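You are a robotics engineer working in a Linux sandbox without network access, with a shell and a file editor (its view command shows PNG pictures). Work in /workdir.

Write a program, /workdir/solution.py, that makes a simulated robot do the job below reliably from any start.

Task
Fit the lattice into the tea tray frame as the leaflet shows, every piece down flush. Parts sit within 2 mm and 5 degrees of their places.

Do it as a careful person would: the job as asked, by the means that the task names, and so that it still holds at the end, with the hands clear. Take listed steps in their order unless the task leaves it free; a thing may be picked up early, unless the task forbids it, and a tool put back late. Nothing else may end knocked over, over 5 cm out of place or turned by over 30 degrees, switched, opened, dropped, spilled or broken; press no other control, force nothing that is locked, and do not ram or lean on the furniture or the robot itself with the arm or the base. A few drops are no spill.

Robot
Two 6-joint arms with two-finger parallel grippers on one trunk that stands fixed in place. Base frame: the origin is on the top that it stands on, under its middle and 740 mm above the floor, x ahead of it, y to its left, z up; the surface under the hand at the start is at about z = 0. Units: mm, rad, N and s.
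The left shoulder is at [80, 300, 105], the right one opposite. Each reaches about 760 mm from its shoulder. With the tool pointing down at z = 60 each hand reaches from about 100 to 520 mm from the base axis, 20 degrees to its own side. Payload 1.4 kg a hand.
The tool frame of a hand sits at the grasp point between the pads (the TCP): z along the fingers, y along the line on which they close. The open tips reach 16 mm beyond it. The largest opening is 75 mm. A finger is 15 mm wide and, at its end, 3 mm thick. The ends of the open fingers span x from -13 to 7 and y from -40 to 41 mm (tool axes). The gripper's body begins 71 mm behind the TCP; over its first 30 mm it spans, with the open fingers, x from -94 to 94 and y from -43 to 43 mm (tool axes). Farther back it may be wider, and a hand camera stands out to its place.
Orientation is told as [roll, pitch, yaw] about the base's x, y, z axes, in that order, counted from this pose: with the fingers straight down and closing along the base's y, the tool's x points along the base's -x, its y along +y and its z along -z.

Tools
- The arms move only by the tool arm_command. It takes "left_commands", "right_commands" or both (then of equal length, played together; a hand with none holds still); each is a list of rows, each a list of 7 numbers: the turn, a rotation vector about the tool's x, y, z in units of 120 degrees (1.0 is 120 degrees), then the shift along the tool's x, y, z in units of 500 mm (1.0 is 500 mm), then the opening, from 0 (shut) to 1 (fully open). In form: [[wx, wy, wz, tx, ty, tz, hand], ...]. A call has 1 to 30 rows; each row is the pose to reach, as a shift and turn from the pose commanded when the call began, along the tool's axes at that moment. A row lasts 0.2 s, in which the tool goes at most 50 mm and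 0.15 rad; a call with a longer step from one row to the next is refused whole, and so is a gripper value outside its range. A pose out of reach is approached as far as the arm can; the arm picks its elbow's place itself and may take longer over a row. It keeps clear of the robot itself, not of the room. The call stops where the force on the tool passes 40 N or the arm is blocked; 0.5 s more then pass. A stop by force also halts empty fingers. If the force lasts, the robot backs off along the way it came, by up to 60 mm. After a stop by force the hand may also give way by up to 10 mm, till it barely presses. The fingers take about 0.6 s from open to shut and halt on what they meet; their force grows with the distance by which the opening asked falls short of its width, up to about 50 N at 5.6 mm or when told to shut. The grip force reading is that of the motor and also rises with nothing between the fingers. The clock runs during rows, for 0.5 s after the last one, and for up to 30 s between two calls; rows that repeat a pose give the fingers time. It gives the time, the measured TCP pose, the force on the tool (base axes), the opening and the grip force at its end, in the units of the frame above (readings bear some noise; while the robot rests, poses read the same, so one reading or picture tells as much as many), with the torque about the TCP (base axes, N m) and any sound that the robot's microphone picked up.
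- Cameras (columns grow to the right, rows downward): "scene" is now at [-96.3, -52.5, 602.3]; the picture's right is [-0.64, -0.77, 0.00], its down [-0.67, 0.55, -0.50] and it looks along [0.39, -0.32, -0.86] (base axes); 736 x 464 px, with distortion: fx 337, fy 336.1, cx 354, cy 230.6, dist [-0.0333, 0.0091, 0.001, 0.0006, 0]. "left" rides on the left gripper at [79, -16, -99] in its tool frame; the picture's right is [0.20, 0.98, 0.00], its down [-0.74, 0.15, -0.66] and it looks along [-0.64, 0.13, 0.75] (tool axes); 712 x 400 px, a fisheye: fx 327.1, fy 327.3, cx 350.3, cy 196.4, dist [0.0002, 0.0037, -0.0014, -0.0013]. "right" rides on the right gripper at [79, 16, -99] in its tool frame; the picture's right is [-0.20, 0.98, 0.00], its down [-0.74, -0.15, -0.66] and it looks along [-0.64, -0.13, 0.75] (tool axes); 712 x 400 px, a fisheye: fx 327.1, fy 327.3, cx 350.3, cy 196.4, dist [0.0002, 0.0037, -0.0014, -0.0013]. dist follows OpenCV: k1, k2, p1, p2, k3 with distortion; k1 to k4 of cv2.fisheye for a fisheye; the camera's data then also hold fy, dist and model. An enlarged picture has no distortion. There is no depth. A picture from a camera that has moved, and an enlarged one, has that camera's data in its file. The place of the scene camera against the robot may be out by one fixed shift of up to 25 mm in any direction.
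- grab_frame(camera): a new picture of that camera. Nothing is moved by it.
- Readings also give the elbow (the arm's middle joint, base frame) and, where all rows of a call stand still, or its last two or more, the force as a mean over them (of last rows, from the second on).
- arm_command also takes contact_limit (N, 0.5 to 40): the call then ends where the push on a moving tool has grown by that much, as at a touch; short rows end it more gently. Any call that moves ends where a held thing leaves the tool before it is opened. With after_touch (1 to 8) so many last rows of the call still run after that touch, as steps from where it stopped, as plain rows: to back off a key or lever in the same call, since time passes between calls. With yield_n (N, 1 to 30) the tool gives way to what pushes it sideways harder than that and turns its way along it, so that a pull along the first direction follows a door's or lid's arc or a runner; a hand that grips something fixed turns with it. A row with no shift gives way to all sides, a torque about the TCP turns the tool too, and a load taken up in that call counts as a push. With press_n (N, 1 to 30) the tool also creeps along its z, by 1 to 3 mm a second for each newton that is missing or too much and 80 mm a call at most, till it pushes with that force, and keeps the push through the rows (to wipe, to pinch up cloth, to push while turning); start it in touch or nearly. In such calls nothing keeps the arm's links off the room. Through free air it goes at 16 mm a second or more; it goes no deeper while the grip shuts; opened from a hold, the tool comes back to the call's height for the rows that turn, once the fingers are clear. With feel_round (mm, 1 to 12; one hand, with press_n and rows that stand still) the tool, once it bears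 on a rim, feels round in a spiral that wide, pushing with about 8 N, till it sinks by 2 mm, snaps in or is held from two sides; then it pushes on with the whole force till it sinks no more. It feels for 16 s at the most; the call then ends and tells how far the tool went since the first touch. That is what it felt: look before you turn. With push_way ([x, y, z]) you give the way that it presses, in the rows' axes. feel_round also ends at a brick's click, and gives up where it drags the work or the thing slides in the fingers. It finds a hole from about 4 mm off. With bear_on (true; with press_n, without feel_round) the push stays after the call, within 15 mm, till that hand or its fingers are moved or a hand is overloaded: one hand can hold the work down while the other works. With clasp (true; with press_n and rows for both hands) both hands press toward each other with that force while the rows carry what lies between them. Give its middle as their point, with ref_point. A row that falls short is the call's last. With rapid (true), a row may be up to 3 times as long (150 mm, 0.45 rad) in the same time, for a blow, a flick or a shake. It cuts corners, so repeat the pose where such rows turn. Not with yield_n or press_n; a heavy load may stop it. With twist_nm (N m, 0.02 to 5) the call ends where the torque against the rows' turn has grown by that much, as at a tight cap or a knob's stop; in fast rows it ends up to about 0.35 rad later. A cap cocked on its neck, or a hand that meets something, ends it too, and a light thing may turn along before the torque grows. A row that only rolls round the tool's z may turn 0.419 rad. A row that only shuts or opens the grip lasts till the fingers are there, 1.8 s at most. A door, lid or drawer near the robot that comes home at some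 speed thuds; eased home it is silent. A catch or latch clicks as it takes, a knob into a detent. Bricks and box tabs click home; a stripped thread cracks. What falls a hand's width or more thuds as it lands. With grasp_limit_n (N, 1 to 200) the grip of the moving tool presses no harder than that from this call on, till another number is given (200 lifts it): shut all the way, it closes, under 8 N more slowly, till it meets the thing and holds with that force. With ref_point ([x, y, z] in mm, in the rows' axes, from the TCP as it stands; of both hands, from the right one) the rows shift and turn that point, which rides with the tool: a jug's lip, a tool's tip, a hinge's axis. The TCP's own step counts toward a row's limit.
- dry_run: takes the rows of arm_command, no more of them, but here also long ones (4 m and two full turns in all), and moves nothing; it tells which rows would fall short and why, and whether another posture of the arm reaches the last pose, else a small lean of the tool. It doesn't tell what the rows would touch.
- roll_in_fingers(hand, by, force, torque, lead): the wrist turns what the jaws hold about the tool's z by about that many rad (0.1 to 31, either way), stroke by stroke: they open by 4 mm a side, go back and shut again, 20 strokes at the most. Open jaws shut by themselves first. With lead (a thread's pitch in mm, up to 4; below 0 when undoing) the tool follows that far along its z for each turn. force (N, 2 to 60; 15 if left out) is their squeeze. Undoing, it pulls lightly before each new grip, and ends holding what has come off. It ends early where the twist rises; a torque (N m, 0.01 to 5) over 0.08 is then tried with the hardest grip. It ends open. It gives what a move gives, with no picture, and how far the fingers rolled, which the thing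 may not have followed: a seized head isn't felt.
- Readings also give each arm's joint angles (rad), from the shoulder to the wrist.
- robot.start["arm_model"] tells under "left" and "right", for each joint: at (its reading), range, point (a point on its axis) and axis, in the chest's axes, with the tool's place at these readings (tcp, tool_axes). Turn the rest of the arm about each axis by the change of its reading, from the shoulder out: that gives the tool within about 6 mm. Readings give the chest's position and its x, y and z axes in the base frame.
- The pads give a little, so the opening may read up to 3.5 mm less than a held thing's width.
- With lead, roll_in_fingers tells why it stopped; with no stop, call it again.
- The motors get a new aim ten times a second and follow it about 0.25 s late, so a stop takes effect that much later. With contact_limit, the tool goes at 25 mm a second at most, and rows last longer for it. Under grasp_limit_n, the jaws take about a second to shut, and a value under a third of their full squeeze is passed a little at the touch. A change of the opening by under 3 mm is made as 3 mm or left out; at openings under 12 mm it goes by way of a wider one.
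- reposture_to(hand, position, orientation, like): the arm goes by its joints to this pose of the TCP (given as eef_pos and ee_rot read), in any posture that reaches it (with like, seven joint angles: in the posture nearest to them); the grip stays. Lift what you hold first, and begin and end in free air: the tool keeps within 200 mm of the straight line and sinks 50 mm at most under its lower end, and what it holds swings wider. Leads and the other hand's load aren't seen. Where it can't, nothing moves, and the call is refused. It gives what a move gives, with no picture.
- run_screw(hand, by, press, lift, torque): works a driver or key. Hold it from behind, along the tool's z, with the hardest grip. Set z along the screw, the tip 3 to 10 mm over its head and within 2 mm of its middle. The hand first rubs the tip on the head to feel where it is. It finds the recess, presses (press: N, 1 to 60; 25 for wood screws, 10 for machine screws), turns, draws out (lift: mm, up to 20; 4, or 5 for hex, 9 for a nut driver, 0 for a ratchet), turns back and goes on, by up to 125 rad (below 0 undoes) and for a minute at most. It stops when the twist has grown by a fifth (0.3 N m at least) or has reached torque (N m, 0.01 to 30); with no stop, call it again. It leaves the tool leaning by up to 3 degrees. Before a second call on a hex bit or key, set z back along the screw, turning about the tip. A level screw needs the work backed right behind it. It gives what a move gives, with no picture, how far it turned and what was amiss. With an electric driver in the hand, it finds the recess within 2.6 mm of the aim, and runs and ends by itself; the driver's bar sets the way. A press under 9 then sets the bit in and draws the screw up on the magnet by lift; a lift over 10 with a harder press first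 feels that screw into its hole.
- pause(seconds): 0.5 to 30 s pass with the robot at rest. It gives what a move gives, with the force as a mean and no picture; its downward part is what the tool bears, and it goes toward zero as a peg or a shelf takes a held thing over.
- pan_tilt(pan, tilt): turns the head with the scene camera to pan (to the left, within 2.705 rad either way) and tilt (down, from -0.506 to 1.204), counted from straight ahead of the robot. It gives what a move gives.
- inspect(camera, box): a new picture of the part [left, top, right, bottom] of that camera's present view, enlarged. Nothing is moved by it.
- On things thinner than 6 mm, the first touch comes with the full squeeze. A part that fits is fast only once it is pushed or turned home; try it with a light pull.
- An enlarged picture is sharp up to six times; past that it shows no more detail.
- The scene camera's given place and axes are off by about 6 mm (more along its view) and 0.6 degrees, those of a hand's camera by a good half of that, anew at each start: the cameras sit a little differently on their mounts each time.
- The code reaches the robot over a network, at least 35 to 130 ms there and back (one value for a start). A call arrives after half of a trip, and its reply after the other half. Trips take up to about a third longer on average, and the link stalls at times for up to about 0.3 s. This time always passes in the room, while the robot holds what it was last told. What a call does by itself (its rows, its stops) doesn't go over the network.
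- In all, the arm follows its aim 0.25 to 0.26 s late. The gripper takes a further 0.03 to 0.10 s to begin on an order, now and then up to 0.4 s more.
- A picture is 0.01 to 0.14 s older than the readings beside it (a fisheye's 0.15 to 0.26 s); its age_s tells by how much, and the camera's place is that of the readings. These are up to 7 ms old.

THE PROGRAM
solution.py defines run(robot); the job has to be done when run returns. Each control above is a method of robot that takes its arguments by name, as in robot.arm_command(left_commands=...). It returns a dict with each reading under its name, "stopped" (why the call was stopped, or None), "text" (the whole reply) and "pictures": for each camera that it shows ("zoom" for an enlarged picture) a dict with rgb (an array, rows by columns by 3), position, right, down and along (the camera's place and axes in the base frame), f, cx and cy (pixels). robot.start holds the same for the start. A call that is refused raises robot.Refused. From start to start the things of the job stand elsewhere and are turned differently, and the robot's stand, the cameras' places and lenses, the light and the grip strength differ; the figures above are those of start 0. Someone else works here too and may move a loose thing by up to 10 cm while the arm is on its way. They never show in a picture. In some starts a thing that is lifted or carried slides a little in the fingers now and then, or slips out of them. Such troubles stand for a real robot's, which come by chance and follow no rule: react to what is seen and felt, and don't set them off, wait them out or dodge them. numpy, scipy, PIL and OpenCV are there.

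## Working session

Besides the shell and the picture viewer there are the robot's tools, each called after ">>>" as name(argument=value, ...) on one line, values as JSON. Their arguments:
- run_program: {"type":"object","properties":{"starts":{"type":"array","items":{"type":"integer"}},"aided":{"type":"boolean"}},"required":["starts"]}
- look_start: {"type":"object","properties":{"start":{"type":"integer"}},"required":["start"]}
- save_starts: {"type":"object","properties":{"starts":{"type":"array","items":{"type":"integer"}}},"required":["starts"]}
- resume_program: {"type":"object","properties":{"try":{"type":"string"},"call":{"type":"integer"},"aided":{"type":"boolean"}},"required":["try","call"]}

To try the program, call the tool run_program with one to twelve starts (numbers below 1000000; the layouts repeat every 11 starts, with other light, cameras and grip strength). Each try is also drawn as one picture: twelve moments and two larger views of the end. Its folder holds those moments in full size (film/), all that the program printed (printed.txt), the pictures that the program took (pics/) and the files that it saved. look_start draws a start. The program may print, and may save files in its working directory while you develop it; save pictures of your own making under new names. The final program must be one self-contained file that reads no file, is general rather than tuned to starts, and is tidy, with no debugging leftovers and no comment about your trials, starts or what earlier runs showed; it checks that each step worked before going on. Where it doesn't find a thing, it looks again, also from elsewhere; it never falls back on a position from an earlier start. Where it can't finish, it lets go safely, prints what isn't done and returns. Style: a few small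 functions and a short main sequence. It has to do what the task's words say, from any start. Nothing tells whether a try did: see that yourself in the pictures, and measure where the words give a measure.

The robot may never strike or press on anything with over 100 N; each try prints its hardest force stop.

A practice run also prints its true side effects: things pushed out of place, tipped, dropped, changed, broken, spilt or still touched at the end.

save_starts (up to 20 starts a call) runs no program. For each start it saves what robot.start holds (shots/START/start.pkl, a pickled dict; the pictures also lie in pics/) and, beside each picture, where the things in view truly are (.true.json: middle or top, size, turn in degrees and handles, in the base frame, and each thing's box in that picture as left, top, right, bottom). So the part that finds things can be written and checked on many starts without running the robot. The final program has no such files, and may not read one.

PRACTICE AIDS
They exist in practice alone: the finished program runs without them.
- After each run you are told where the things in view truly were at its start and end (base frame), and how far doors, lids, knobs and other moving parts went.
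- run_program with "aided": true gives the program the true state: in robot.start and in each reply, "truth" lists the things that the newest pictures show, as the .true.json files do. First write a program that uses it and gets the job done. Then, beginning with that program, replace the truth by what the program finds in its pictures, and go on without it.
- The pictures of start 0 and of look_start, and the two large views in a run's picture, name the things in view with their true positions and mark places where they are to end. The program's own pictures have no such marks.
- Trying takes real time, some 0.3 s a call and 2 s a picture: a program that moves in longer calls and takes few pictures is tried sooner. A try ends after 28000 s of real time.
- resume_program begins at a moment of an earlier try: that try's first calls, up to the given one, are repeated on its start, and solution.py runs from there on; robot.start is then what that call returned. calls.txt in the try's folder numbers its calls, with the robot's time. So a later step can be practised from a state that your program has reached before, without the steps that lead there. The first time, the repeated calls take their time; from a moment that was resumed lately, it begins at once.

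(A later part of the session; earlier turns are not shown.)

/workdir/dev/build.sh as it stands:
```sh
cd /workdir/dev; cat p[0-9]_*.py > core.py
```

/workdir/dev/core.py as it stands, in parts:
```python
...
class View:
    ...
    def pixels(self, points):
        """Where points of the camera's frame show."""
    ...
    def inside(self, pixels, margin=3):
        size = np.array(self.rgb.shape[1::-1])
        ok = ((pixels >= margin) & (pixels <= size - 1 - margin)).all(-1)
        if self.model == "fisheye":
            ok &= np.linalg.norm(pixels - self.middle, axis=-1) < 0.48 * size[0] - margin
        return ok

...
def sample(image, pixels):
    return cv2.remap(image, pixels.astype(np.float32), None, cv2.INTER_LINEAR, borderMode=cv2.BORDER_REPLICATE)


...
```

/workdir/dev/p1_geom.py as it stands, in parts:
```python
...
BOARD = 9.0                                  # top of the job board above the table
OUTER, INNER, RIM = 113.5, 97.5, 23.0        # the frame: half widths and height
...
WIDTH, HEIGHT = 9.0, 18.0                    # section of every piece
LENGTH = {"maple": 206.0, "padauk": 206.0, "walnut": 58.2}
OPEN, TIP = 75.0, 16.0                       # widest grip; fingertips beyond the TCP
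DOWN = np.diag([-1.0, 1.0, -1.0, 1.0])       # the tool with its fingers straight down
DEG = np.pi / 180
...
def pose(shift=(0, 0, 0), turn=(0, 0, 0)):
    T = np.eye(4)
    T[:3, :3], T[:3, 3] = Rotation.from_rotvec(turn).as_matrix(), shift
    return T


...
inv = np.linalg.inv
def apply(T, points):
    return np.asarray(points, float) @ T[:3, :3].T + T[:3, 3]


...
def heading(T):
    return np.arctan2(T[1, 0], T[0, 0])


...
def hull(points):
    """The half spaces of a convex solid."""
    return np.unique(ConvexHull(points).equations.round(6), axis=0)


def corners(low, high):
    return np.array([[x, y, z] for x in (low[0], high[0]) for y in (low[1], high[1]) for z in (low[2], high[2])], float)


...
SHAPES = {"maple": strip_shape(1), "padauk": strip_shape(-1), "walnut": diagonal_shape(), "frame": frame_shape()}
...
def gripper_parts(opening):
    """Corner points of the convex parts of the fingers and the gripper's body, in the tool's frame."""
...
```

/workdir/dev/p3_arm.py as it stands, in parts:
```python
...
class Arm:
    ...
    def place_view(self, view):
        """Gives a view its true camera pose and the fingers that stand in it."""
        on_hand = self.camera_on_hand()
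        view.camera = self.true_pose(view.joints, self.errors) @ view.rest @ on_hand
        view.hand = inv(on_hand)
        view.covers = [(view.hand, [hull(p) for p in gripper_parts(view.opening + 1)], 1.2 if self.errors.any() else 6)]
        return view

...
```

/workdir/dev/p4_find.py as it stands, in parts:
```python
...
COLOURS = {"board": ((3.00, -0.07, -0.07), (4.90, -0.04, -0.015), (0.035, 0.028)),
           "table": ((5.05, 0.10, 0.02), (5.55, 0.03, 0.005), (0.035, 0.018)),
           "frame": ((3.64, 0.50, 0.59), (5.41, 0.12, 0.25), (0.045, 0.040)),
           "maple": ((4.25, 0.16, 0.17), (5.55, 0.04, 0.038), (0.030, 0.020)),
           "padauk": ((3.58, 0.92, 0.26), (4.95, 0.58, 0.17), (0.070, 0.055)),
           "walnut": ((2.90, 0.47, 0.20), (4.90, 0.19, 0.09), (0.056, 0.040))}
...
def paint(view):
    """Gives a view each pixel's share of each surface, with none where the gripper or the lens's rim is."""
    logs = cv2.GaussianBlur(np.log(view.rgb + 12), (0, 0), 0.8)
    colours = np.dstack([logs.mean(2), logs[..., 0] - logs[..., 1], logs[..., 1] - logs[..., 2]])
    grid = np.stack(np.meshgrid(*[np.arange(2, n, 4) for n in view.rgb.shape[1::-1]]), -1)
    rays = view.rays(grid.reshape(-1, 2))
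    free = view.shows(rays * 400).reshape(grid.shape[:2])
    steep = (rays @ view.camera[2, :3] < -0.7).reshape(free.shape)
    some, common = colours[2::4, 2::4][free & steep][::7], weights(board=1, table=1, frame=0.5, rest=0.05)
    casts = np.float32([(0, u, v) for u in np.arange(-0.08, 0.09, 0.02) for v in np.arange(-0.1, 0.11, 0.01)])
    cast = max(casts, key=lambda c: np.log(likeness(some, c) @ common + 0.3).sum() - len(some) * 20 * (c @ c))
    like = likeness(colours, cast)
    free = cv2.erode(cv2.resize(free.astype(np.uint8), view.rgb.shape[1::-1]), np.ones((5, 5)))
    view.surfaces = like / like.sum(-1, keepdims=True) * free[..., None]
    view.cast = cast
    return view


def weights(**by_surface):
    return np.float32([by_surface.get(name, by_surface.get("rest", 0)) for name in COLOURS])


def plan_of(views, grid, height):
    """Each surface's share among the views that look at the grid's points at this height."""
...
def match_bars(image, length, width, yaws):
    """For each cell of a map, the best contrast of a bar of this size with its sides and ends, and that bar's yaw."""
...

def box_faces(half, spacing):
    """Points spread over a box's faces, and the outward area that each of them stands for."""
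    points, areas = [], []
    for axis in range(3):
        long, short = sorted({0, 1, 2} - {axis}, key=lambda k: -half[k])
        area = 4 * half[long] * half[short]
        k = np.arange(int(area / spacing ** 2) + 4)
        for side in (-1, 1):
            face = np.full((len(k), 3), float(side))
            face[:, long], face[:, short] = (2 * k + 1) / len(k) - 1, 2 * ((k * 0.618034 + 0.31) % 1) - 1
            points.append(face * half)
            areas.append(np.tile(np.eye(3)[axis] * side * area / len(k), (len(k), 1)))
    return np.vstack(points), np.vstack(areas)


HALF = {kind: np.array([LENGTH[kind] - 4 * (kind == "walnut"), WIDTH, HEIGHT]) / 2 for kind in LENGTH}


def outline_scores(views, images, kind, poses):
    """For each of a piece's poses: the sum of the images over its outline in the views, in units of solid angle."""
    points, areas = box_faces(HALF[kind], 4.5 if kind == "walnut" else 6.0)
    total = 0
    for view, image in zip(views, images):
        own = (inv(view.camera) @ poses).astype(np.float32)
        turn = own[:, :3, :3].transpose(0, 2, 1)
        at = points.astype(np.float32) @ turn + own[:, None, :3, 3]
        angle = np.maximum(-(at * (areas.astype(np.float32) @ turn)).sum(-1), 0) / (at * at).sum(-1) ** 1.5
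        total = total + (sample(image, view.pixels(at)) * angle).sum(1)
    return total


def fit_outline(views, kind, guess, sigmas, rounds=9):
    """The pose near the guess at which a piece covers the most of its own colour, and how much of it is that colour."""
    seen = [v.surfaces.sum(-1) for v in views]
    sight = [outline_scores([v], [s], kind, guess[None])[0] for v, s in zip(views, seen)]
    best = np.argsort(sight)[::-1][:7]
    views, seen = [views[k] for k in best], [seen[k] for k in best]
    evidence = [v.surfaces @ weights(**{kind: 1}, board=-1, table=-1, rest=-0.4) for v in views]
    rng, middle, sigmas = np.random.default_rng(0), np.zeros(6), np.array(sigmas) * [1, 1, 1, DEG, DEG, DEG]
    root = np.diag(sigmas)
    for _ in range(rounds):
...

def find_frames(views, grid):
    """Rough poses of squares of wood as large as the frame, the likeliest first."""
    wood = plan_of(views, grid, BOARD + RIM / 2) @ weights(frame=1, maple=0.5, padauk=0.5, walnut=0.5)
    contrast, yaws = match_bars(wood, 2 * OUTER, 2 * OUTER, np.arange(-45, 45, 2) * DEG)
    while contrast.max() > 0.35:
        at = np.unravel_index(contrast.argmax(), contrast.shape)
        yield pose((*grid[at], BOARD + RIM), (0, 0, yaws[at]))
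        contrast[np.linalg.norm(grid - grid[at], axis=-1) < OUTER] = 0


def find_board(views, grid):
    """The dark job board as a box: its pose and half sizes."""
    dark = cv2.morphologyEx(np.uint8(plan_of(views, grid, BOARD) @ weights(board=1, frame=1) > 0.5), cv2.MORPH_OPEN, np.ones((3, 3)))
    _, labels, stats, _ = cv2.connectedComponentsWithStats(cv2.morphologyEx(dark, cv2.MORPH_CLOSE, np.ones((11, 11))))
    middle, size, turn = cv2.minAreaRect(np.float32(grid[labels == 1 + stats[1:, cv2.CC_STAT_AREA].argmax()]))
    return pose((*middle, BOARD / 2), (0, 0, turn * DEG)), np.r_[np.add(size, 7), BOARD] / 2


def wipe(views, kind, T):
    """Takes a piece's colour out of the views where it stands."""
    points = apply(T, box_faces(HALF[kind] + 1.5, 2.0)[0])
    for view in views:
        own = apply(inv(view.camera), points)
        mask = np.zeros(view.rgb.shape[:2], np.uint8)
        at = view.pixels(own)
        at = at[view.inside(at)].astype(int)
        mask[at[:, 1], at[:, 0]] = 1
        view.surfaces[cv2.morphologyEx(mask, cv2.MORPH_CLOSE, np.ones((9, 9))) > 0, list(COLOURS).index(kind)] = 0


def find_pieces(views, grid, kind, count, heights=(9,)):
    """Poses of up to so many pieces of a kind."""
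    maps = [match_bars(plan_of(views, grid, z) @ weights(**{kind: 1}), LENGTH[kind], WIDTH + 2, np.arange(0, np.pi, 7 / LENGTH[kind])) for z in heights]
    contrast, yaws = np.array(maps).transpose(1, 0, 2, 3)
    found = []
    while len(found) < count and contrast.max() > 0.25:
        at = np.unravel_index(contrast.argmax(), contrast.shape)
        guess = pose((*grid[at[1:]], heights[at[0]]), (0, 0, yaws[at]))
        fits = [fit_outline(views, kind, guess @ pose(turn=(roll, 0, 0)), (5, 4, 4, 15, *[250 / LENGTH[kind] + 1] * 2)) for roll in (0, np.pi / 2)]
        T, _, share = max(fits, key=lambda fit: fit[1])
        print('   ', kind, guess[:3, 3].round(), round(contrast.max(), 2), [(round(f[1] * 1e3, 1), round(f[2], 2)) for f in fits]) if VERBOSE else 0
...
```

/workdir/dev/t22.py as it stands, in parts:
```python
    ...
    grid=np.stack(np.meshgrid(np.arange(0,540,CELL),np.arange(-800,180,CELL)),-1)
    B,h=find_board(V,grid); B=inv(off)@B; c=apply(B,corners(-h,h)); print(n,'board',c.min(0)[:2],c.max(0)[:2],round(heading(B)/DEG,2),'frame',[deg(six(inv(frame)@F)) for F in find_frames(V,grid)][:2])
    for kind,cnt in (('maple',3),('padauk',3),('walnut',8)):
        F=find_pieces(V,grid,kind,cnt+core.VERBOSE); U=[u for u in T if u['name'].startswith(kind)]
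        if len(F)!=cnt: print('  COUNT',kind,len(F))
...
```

View /workdir/pics/m.png

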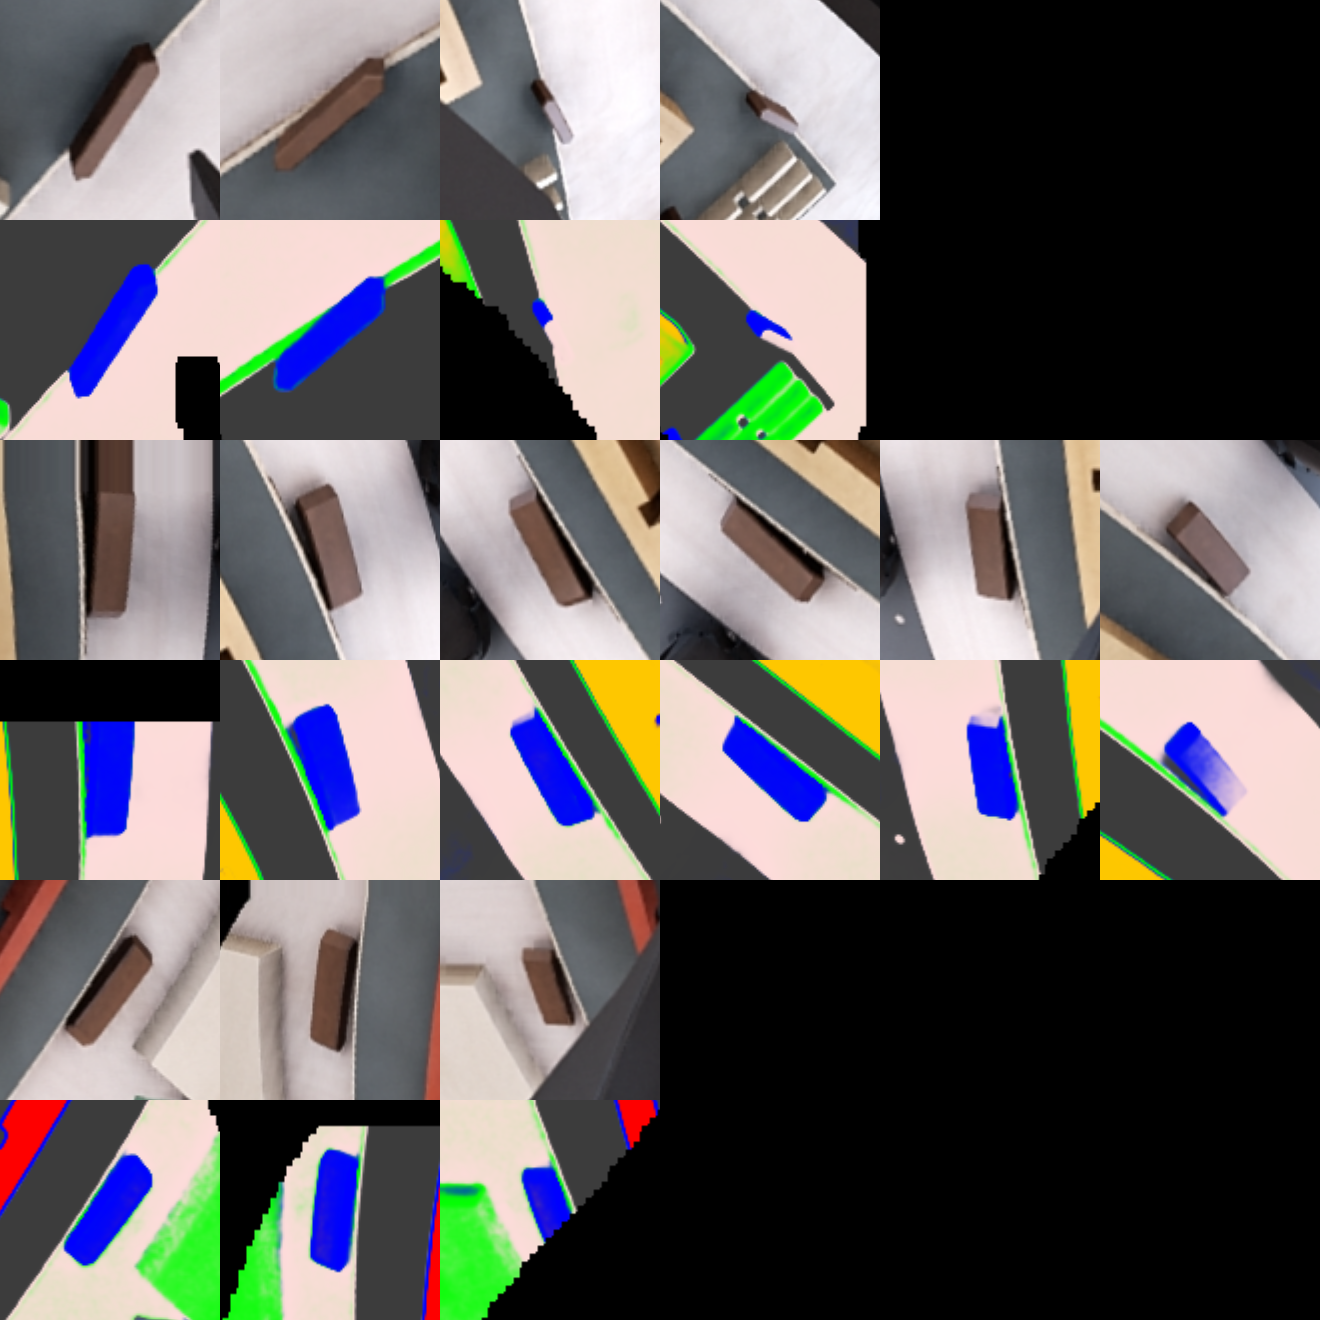

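```bash
cd /workdir && python - <<'EOF'
p='/workdir/dev/p4_find.py'; s=open(p).read()
s=s[:s.index('def box_faces')]+'''def find_frames(views, grid):
    """Rough poses of squares of wood as large as the frame, the likeliest first."""
    wood = plan_of(views, grid, BOARD + RIM / 2) @ weights(frame=1, maple=0.5, padauk=0.5, walnut=0.5)
    contrast, yaws = match_bars(wood, 2 * OUTER, 2 * OUTER, np.arange(-45, 45, 2) * DEG)
    while contrast.max() > 0.35:
        at = np.unravel_index(contrast.argmax(), contrast.shape)
        yield pose((*grid[at], BOARD + RIM), (0, 0, yaws[at]))
        contrast[np.linalg.norm(grid - grid[at], axis=-1) < OUTER] = 0


def find_board(views, grid):
    """The job board as a block: a dark sheet with a narrow pale border."""
    dark = np.uint8(plan_of(views, grid, BOARD) @ weights(board=1, frame=1) > 0.5)
    dark = cv2.morphologyEx(cv2.morphologyEx(dark, cv2.MORPH_OPEN, np.ones((3, 3))), cv2.MORPH_CLOSE, np.ones((11, 11)))
    _, labels, stats, _ = cv2.connectedComponentsWithStats(dark)
    middle, size, turn = cv2.minAreaRect(np.float32(grid[labels == 1 + stats[1:, cv2.CC_STAT_AREA].argmax()]))
    quarters = round(turn / 90)
    return Block(pose((*middle, 0), (0, 0, (turn - 90 * quarters) * DEG)), *np.roll(size, quarters) / 2 + 3.5, BOARD)


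def outline_sums(views, images, kind, poses):
    """For each of a piece's poses, the sum of the images over its outline in the views, in units of solid angle."""
    points, areas = map(np.float32, box_faces(HALF[kind], 4.5 if kind == "walnut" else 6.0))
    total = 0
    for view, image in zip(views, images):
        own = np.float32(inv(view.camera) @ poses)
        turn = own[:, :3, :3].transpose(0, 2, 1)
        at = points @ turn + own[:, None, :3, 3]
        angle = np.maximum(-(at * (areas @ turn)).sum(-1), 0) / (at * at).sum(-1) ** 1.5
        total = total + (sample(image, view.pixels(at)) * angle).sum(1)
    return total


def climb(rate, sigmas):
    """The place near zero where a function of many places at once is highest, and its value there."""
    rng, middle, root = np.random.default_rng(0), np.zeros(len(sigmas)), np.diag(sigmas)
    for _ in range(10):
        tries = middle + rng.normal(size=(140, len(sigmas))) @ root.T
        best = tries[np.argsort(-rate(tries))[:22]]
        middle, root = best.mean(0), np.linalg.cholesky(np.cov(best.T) + 0.2 * root @ root.T)
    return middle, rate(middle[None])[0]


def fit_outline(views, kind, guess, board):
    """The pose near the guess at which a piece covers the most of its own colour, and that colour's share in it.

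    A piece likely rests on the table or the board, level and on one of its faces.
    """
    sights = np.array([outline_sums([v], [v.seen], kind, guess[None])[0] for v in views])
    views, sight = [views[k] for k in np.argsort(-sights)[:7]], np.sort(sights)[-7:].sum() + 1e-4
    evidence = [v.surfaces @ weights(**{kind: 1}, board=-1, table=-1 + 0.7 * (kind == "maple"), rest=-0.4) for v in views]
    sigmas = np.array([5, 4, 4, 4 / LENGTH[kind] + DEG, 4 / LENGTH[kind] + DEG])
    skin, slope = box_faces(HALF[kind] - 0.3, 5.0)[0], -np.arcsin(guess[2, 0])

    def poses(x, roll):
        T = np.tile(np.eye(4), (len(x), 1, 1))
        T[:, :3, :3] = Rotation.from_euler("xyz", np.c_[np.full(len(x), roll), x[:, 3:] + (slope, 0)]).as_matrix()
        T[:, :3, 3] = x[:, :3]
        return pose(guess[:3, 3], (0, 0, heading(guess))) @ T

    def rate(x, roll, rarity):
        T = poses(x, roll)
        points = skin @ T[:, :3, :3].transpose(0, 2, 1) + T[:, None, :3, 3]
        gap = (points[..., 2] - BOARD * (board.beyond(points) < -1)).min(1)
        odd = rarity + 0.025 * np.clip(abs(gap), 0, 6) + 0.6 * np.clip(abs(T[:, 2, 0]), 0, 0.07) + 0.002 * ((x / sigmas) ** 2).sum(1)
        return outline_sums(views, evidence, kind, T) / sight - odd

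    rolls = {0: 0, 90: 0.02, 45: 0.1, 135: 0.1} if kind == "walnut" else {0: 0, 90: 0.1}
    fits = [(*climb(lambda x: rate(x, roll * DEG, rarity), sigmas), roll) for roll, rarity in rolls.items()]
    print('      ', [(f[2], round(f[1], 2)) for f in fits]) if VERBOSE else 0
    x, _, roll = max(fits, key=lambda fit: fit[1])
    T = poses(x[None], roll * DEG)
    own = [v.surfaces @ weights(**{kind: 1}) for v in views]
    return T[0], outline_sums(views, own, kind, T)[0] / (outline_sums(views, [v.seen for v in views], kind, T)[0] + 1e-3)


def wipe(views, kind, T):
    """Takes a piece's colour out of the views where it stands."""
    points = apply(T, box_faces(HALF[kind] + 1.5, 2.0)[0])
    for view in views:
        at = view.pixels(apply(inv(view.camera), points))
        columns, rows = at[view.inside(at)].astype(int).T
        mask = np.zeros(view.seen.shape, np.uint8)
        mask[rows, columns] = 1
        view.surfaces[cv2.morphologyEx(mask, cv2.MORPH_CLOSE, np.ones((9, 9))) > 0, list(COLOURS).index(kind)] = 0


def find_pieces(views, grid, board, kind, count, heights):
    """Up to so many pieces of a kind that pass through one of these heights, the plainest first."""
    yaws = np.arange(0, np.pi, 7 / LENGTH[kind])
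    maps = [match_bars(plan_of(views, grid, z) @ weights(**{kind: 1}), LENGTH[kind], WIDTH + 2, yaws) for z in heights]
    contrast, yaws = np.array(maps).transpose(1, 0, 2, 3)
    contrast *= np.where(abs(board.own(grid)[..., 1]) > board.half[1] + 45, 0.5, 1)
    found = []
    while len(found) < count and contrast.max() > 0.25:
        at = np.unravel_index(contrast.argmax(), contrast.shape)
        guess = pose((*grid[at[1:]], heights[at[0]]), (0, 0, yaws[at]))
        T, share = fit_outline(views, kind, guess, board)
        print('   ', kind, guess[:3, 3].round(), round(contrast.max(), 2), round(share, 2)) if VERBOSE else 0
        if share > 0.55:
            found.append(Piece(kind, T))
            wipe(views, kind, T)
        contrast[:, Block(guess, LENGTH[kind] / 2, 0, 0).beyond(grid) < 11] = 0
    return found
VERBOSE = False
'''
s=s.replace("""    view.surfaces = like / like.sum(-1, keepdims=True) * free[..., None]
    view.cast = cast
""","""    view.seen, view.surfaces = np.float32(free), like / like.sum(-1, keepdims=True) * free[..., None]
""")
open(p,'w').write(s)

p='/workdir/dev/p1_geom.py'; s=open(p).read()
if 'class Block' not in s:
    s+='''

def box_faces(half, spacing):
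    """Points spread over a box's faces, and the outward area that each of them stands for."""
    points, areas = [], []
    for axis in range(3):
        long, short = sorted({0, 1, 2} - {axis}, key=lambda k: -half[k])
        area = 4 * half[long] * half[short]
        k = np.arange(int(area / spacing ** 2) + 4)
        for side in (-1, 1):
            face = np.full((len(k), 3), float(side))
            face[:, long], face[:, short] = (2 * k + 1) / len(k) - 1, 2 * ((k * 0.618034 + 0.31) % 1) - 1
            points.append(face * half)
            areas.append(np.tile(np.eye(3)[axis] * side * area / len(k), (len(k), 1)))
    return np.vstack(points), np.vstack(areas)


class Block:
    """An upright box that stands on the table."""

    def __init__(self, T, half_length, half_width, top):
        self.T, self.half, self.top = pose((*T[:2, 3], 0), (0, 0, heading(T))), np.array([half_length, half_width]), top

    def own(self, points):
        return (points[..., :2] - self.T[:2, 3]) @ self.T[:2, :2]

    def beyond(self, points):
        """How far points lie outside the block, seen from above."""
        return (abs(self.own(points)) - self.half).max(-1)


class Piece:
    def __init__(self, kind, T):
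        self.kind, self.T = kind, T

    def block(self):
        level = pose(self.T[:3, 3], (0, 0, heading(self.T)))
        x, y, z = apply(inv(level) @ self.T, SHAPES[self.kind].corners).max(0)
        return Block(level, x, y, self.T[2, 3] + z)
'''
    s=s.replace('OPEN, TIP = 75.0','HALF = {kind: np.array([size - 4 * (kind == "walnut"), WIDTH, HEIGHT]) / 2 for kind, size in LENGTH.items()}\nOPEN, TIP = 75.0')
open(p,'w').write(s)
p='/workdir/dev/p3_arm.py'; s=open(p).read()
s=s.replace('''        view.covers = [(view.hand, [hull(p) for p in gripper_parts(view.opening + 1)], 1.2 if self.errors.any() else 6)]
''','''        view.covers = [(view.hand, [hull(p) for p in gripper_parts(view.opening + 1)], 1.2 if self.errors.any() else 6),
                       (inv(view.camera) @ pose((*self.base, 0)), [hull(corners((-45, -45, 0), (45, 45, 220)))], 0)]
''')
open(p,'w').write(s)
p='/workdir/dev/t22.py'; s=open(p).read()
s=s.replace("B,h=find_board(V,grid); B=inv(off)@B; c=apply(B,corners(-h,h));","board=find_board(V,grid); B=inv(off)@board.T; h=np.r_[board.half,0]; c=apply(B,corners(-h,h));")
s=s.replace("F=find_pieces(V,grid,kind,cnt+core.VERBOSE)","F=[p.T for p in find_pieces(V,grid,board,kind,cnt+1,(9,))]")
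open(p,'w').write(s)
EOF
sh dev/build.sh; cd dev; python t22.py 21 | sed 's/np.float[0-9]*//g' & python t22.py 11 12 13 14 15 > /tmp/o1.txt; wait; python t22.py 16 17 18 > /tmp/o2.txt & python t22.py 19 20 >> /tmp/o1.txt; wait; cat /tmp/o1.txt /tmp/o2.txt
```

```text
21 board [ 165.07 -699.34] [475.11  98.86] 0.0 frame [array([1.85, 0.41, 0.  , 0.  , 0.  , 0.61])]
       [(0, (0.6)), (90, (0.31))]
    maple [278. -46.   9.] 0.57 0.71
       [(0, (0.59)), (90, (0.35))]
    maple [282.  44.   9.] 0.53 0.7
       [(0, (0.56)), (90, (0.34))]
    maple [280.   0.   9.] 0.52 0.68
   maple [280.0, -50.0, 18.0] 0.0 0 err [-0.2 -0.7  0.2] dyaw 0.2 tilt 0 pitch 0
   maple [280.0, 40.0, 18.0] 0.0 0 err [-0.1 -1.2 -0.2] dyaw 0.0 tilt 0 pitch 0
   maple [280.0, -5.0, 18.0] 0.0 0 err [-0.4 -1.1  0.1] dyaw 0.3 tilt 0 pitch 0
       [(0, (0.86)), (90, (0.66))]
    padauk [ 286. -644.    9.] 0.71 0.89
       [(0, (0.88)), (90, (0.49))]
    padauk [ 280. -548.    9.] 0.7 0.89
       [(0, (0.83)), (90, (0.56))]
    padauk [ 280. -598.    9.] 0.66 0.86
       [(0, (-0.34)), (90, (-0.59))]
    padauk [ 218. -606.    9.] 0.29 0.0
       [(0, (-0.5)), (90, (-0.68))]
    padauk [ 170. -652.    9.] 0.27 0.0
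       [(0, (-0.49)), (90, (-0.74))]
    padauk [ 168. -604.    9.] 0.26 0.0
       [(0, (-0.46)), (90, (-0.83))]
    padauk [ 170. -560.    9.] 0.26 0.0
   padauk [280.0, -640.0, 18.0] 0.0 0 err [ 1.  -0.4 -0.2] dyaw 0.2 tilt 0 pitch 0
   padauk [280.0, -550.0, 18.0] 0.0 0 err [-0.8 -0.4 -0.2] dyaw -0.1 tilt 0 pitch 0
   padauk [280.0, -595.0, 18.0] 0.0 0 err [-0.3 -0.7 -0.1] dyaw -0.0 tilt 0 pitch 0
       [(0, (0.75)), (90, (0.84)), (45, (0.54)), (135, (0.69))]
    walnut [ 150. -300.    9.] 0.84 0.85
       [(0, (0.8)), (90, (0.81)), (45, (0.73)), (135, (0.43))]
    walnut [ 282. -708.    9.] 0.81 0.86
       [(0, (0.63)), (90, (0.18)), (45, (0.24)), (135, (0.19))]
    walnut [ 162. -106.    9.] 0.71 0.77
       [(0, (0.85)), (90, (0.53)), (45, (0.48)), (135, (0.54))]
    walnut [ 296. -458.    9.] 0.71 0.88
       [(0, (0.76)), (90, (0.45)), (45, (0.48)), (135, (0.46))]
    walnut [292. -90.   9.] 0.7 0.84
       [(0, (0.77)), (90, (0.43)), (45, (0.52)), (135, (0.4))]
    walnut [ 230. -474.    9.] 0.69 0.84
       [(0, (0.83)), (90, (0.59)), (45, (0.55)), (135, (0.66))]
    walnut [ 292. -136.    9.] 0.65 0.86
       [(0, (0.7)), (90, (0.4)), (45, (0.51)), (135, (0.37))]
    walnut [  80. -464.    9.] 0.58 0.79
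       [(0, (-0.37)), (90, (-0.49)), (45, (-0.42)), (135, (-0.52))]
    walnut [ 138. -322.    9.] 0.33 0.0
       [(0, (-0.36)), (90, (-0.33)), (45, (-0.39)), (135, (-0.5))]
    walnut [ 306. -720.    9.] 0.31 0.0
       [(0, (-0.47)), (90, (-0.54)), (45, (-0.45)), (135, (-0.65))]
    walnut [ 162. -274.    9.] 0.29 0.0
       [(0, (0.07)), (90, (-0.08)), (45, (-0.13)), (135, (-0.2))]
    walnut [ 204. -546.    9.] 0.29 0.1
       [(0, (-0.57)), (90, (-0.61)), (45, (-0.64)), (135, (-0.66))]
    walnut [ 162. -324.    9.] 0.28 0.0
       [(0, (-0.38)), (90, (-0.41)), (45, (-0.36)), (135, (-0.53))]
    walnut [ 256. -696.    9.] 0.28 0.0
       [(0, (-0.23)), (90, (-0.34)), (45, (-0.32)), (135, (-0.39))]
    walnut [  74. -454.    9.] 0.28 0.0
       [(0, (-0.26)), (90, (-0.44)), (45, (-0.38)), (135, (-0.43))]
    walnut [  86. -474.    9.] 0.28 0.0
       [(0, (-0.42)), (90, (-0.3)), (45, (-0.45)), (135, (-0.36))]
    walnut [ 256. -720.    9.] 0.27 0.0
       [(0, (-0.49)), (90, (-0.61)), (45, (-0.54)), (135, (-0.66))]
    walnut [ 138. -272.    9.] 0.27 0.0
       [(0, (-0.59)), (90, (-0.73)), (45, (-0.87)), (135, (-0.87))]
    walnut [ 176. -130.    9.] 0.27 0.0
   walnut [152.0, -300.0, 5.0] -96.0 90 err [ 0.6 -1.7 -0.7] dyaw 2.7 tilt 90 pitch 0
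   walnut [285.0, -716.0, 5.0] -5.0 90 err [ 0.2  0.7 -0.7] dyaw 2.8 tilt 90 pitch 0
   walnut [168.0, -108.0, 18.0] -81.0 0 err [-0.1 -0.1 -0.3] dyaw -0.3 tilt 0 pitch 0
   walnut [295.0, -460.0, 18.0] 0.0 0 err [ 0.8 -0.  -0.3] dyaw 0.2 tilt 0 pitch 0
   walnut [295.0, -95.0, 18.0] 0.0 0 err [ 0.5 -0.3  0.1] dyaw 0.3 tilt 0 pitch 0
   walnut [233.0, -477.0, 18.0] 92.0 0 err [ 0.1 -1.1 -0.1] dyaw -1.5 tilt 0 pitch 0
   walnut [295.0, -140.0, 18.0] 0.0 0 err [-0.2 -0.6  0.1] dyaw -0.3 tilt 0 pitch 0
   walnut [80.0, -468.0, 9.0] -166.0 0 err [ 1.2 -0.1 -0.1] dyaw 2.1 tilt 0 pitch 0
  t 25.4
11 board [ 165.14 -698.51] [474.93  99.13] 0.0 frame [array([1.74, 0.38, 0.  , 0.  , 0.  , 0.56])]
   walnut [142.0, -377.0, 9.0] 45.0 129 err [ 2.3 -0.8 -0.3] dyaw -0.4 tilt 0 pitch 0
  t 27.3
12 board [ 164.17 -699.24] [474.67  98.34] -0.11 frame [array([ 2.43,  0.55,  0.  ,  0.  ,  0.  , -1.11])]
   walnut [353.0, -714.0, 10.0] -122.0 97 err [-3.8  3.   3.1] dyaw -13.5 tilt 90 pitch 0
  t 23.5
13 board [ 165.03 -699.61] [475.34  99.79] 0.01 frame [array([ 2.52, -0.32,  0.  ,  0.  ,  0.  , -0.26])]
  t 26.0
14 board [ 163.08 -699.06] [476.79  99.75] -0.34 frame [array([ 2.93, -0.67,  0.  ,  0.  ,  0.  ,  0.66])]
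   walnut [287.0, -684.0, 18.0] 12.0 0 err [ 0.2 -0.1 -0.3] dyaw -3.2 tilt 0 pitch 0
  t 23.1
15 board [ 165.17 -698.55] [475.31  99.73] -0.07 frame [array([1.75, 0.6 , 0.  , 0.  , 0.  , 0.65])]
  t 24.0
19 board [ 165.1  -699.92] [475.53 100.33] -0.07 frame [array([ 1.22, -0.42,  0.  ,  0.  ,  0.  ,  0.21])]
  t 26.9
20 board [ 163.39 -700.09] [476.65 101.78] -0.17 frame [array([ 1.81,  0.02,  0.  ,  0.  ,  0.  , -0.57])]
   padauk [280.0, -595.0, 18.0] 0.0 0 err [ 2.1 -0.3 -0.2] dyaw 0.1 tilt 0 pitch 0
   walnut [80.0, -473.0, 9.0] -105.0 0 err [ 2.1  0.9 -0.2] dyaw 0.5 tilt 0 pitch 0
   walnut [277.0, -712.0, 5.0] -6.0 90 err [1.7 2.2 3.7] dyaw 5.5 tilt 0 pitch 0
  t 23.0
16 board [ 164.91 -698.68] [475.19  99.06] -0.06 frame [array([ 2.37,  0.71,  0.  ,  0.  ,  0.  , -1.32])]
  t 29.2
17 board [ 165.07 -699.76] [475.38 100.71] -0.02 frame [array([ 1.61, -0.35,  0.  ,  0.  ,  0.  , -1.33])]
  t 27.2
18 board [ 164.73 -699.92] [475.96  99.94] -0.16 frame [array([ 1.35,  0.01,  0.  ,  0.  ,  0.  , -1.16])]
   walnut [142.0, -149.0, 13.0] -141.0 18 err [ 0.6  0.1 -1.4] dyaw -1.5 tilt 7 pitch 7
   walnut [347.0, -713.0, 5.0] -8.0 90 err [-0.7  2.7  3.7] dyaw 6.8 tilt 0 pitch 0
  t 28.5
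```

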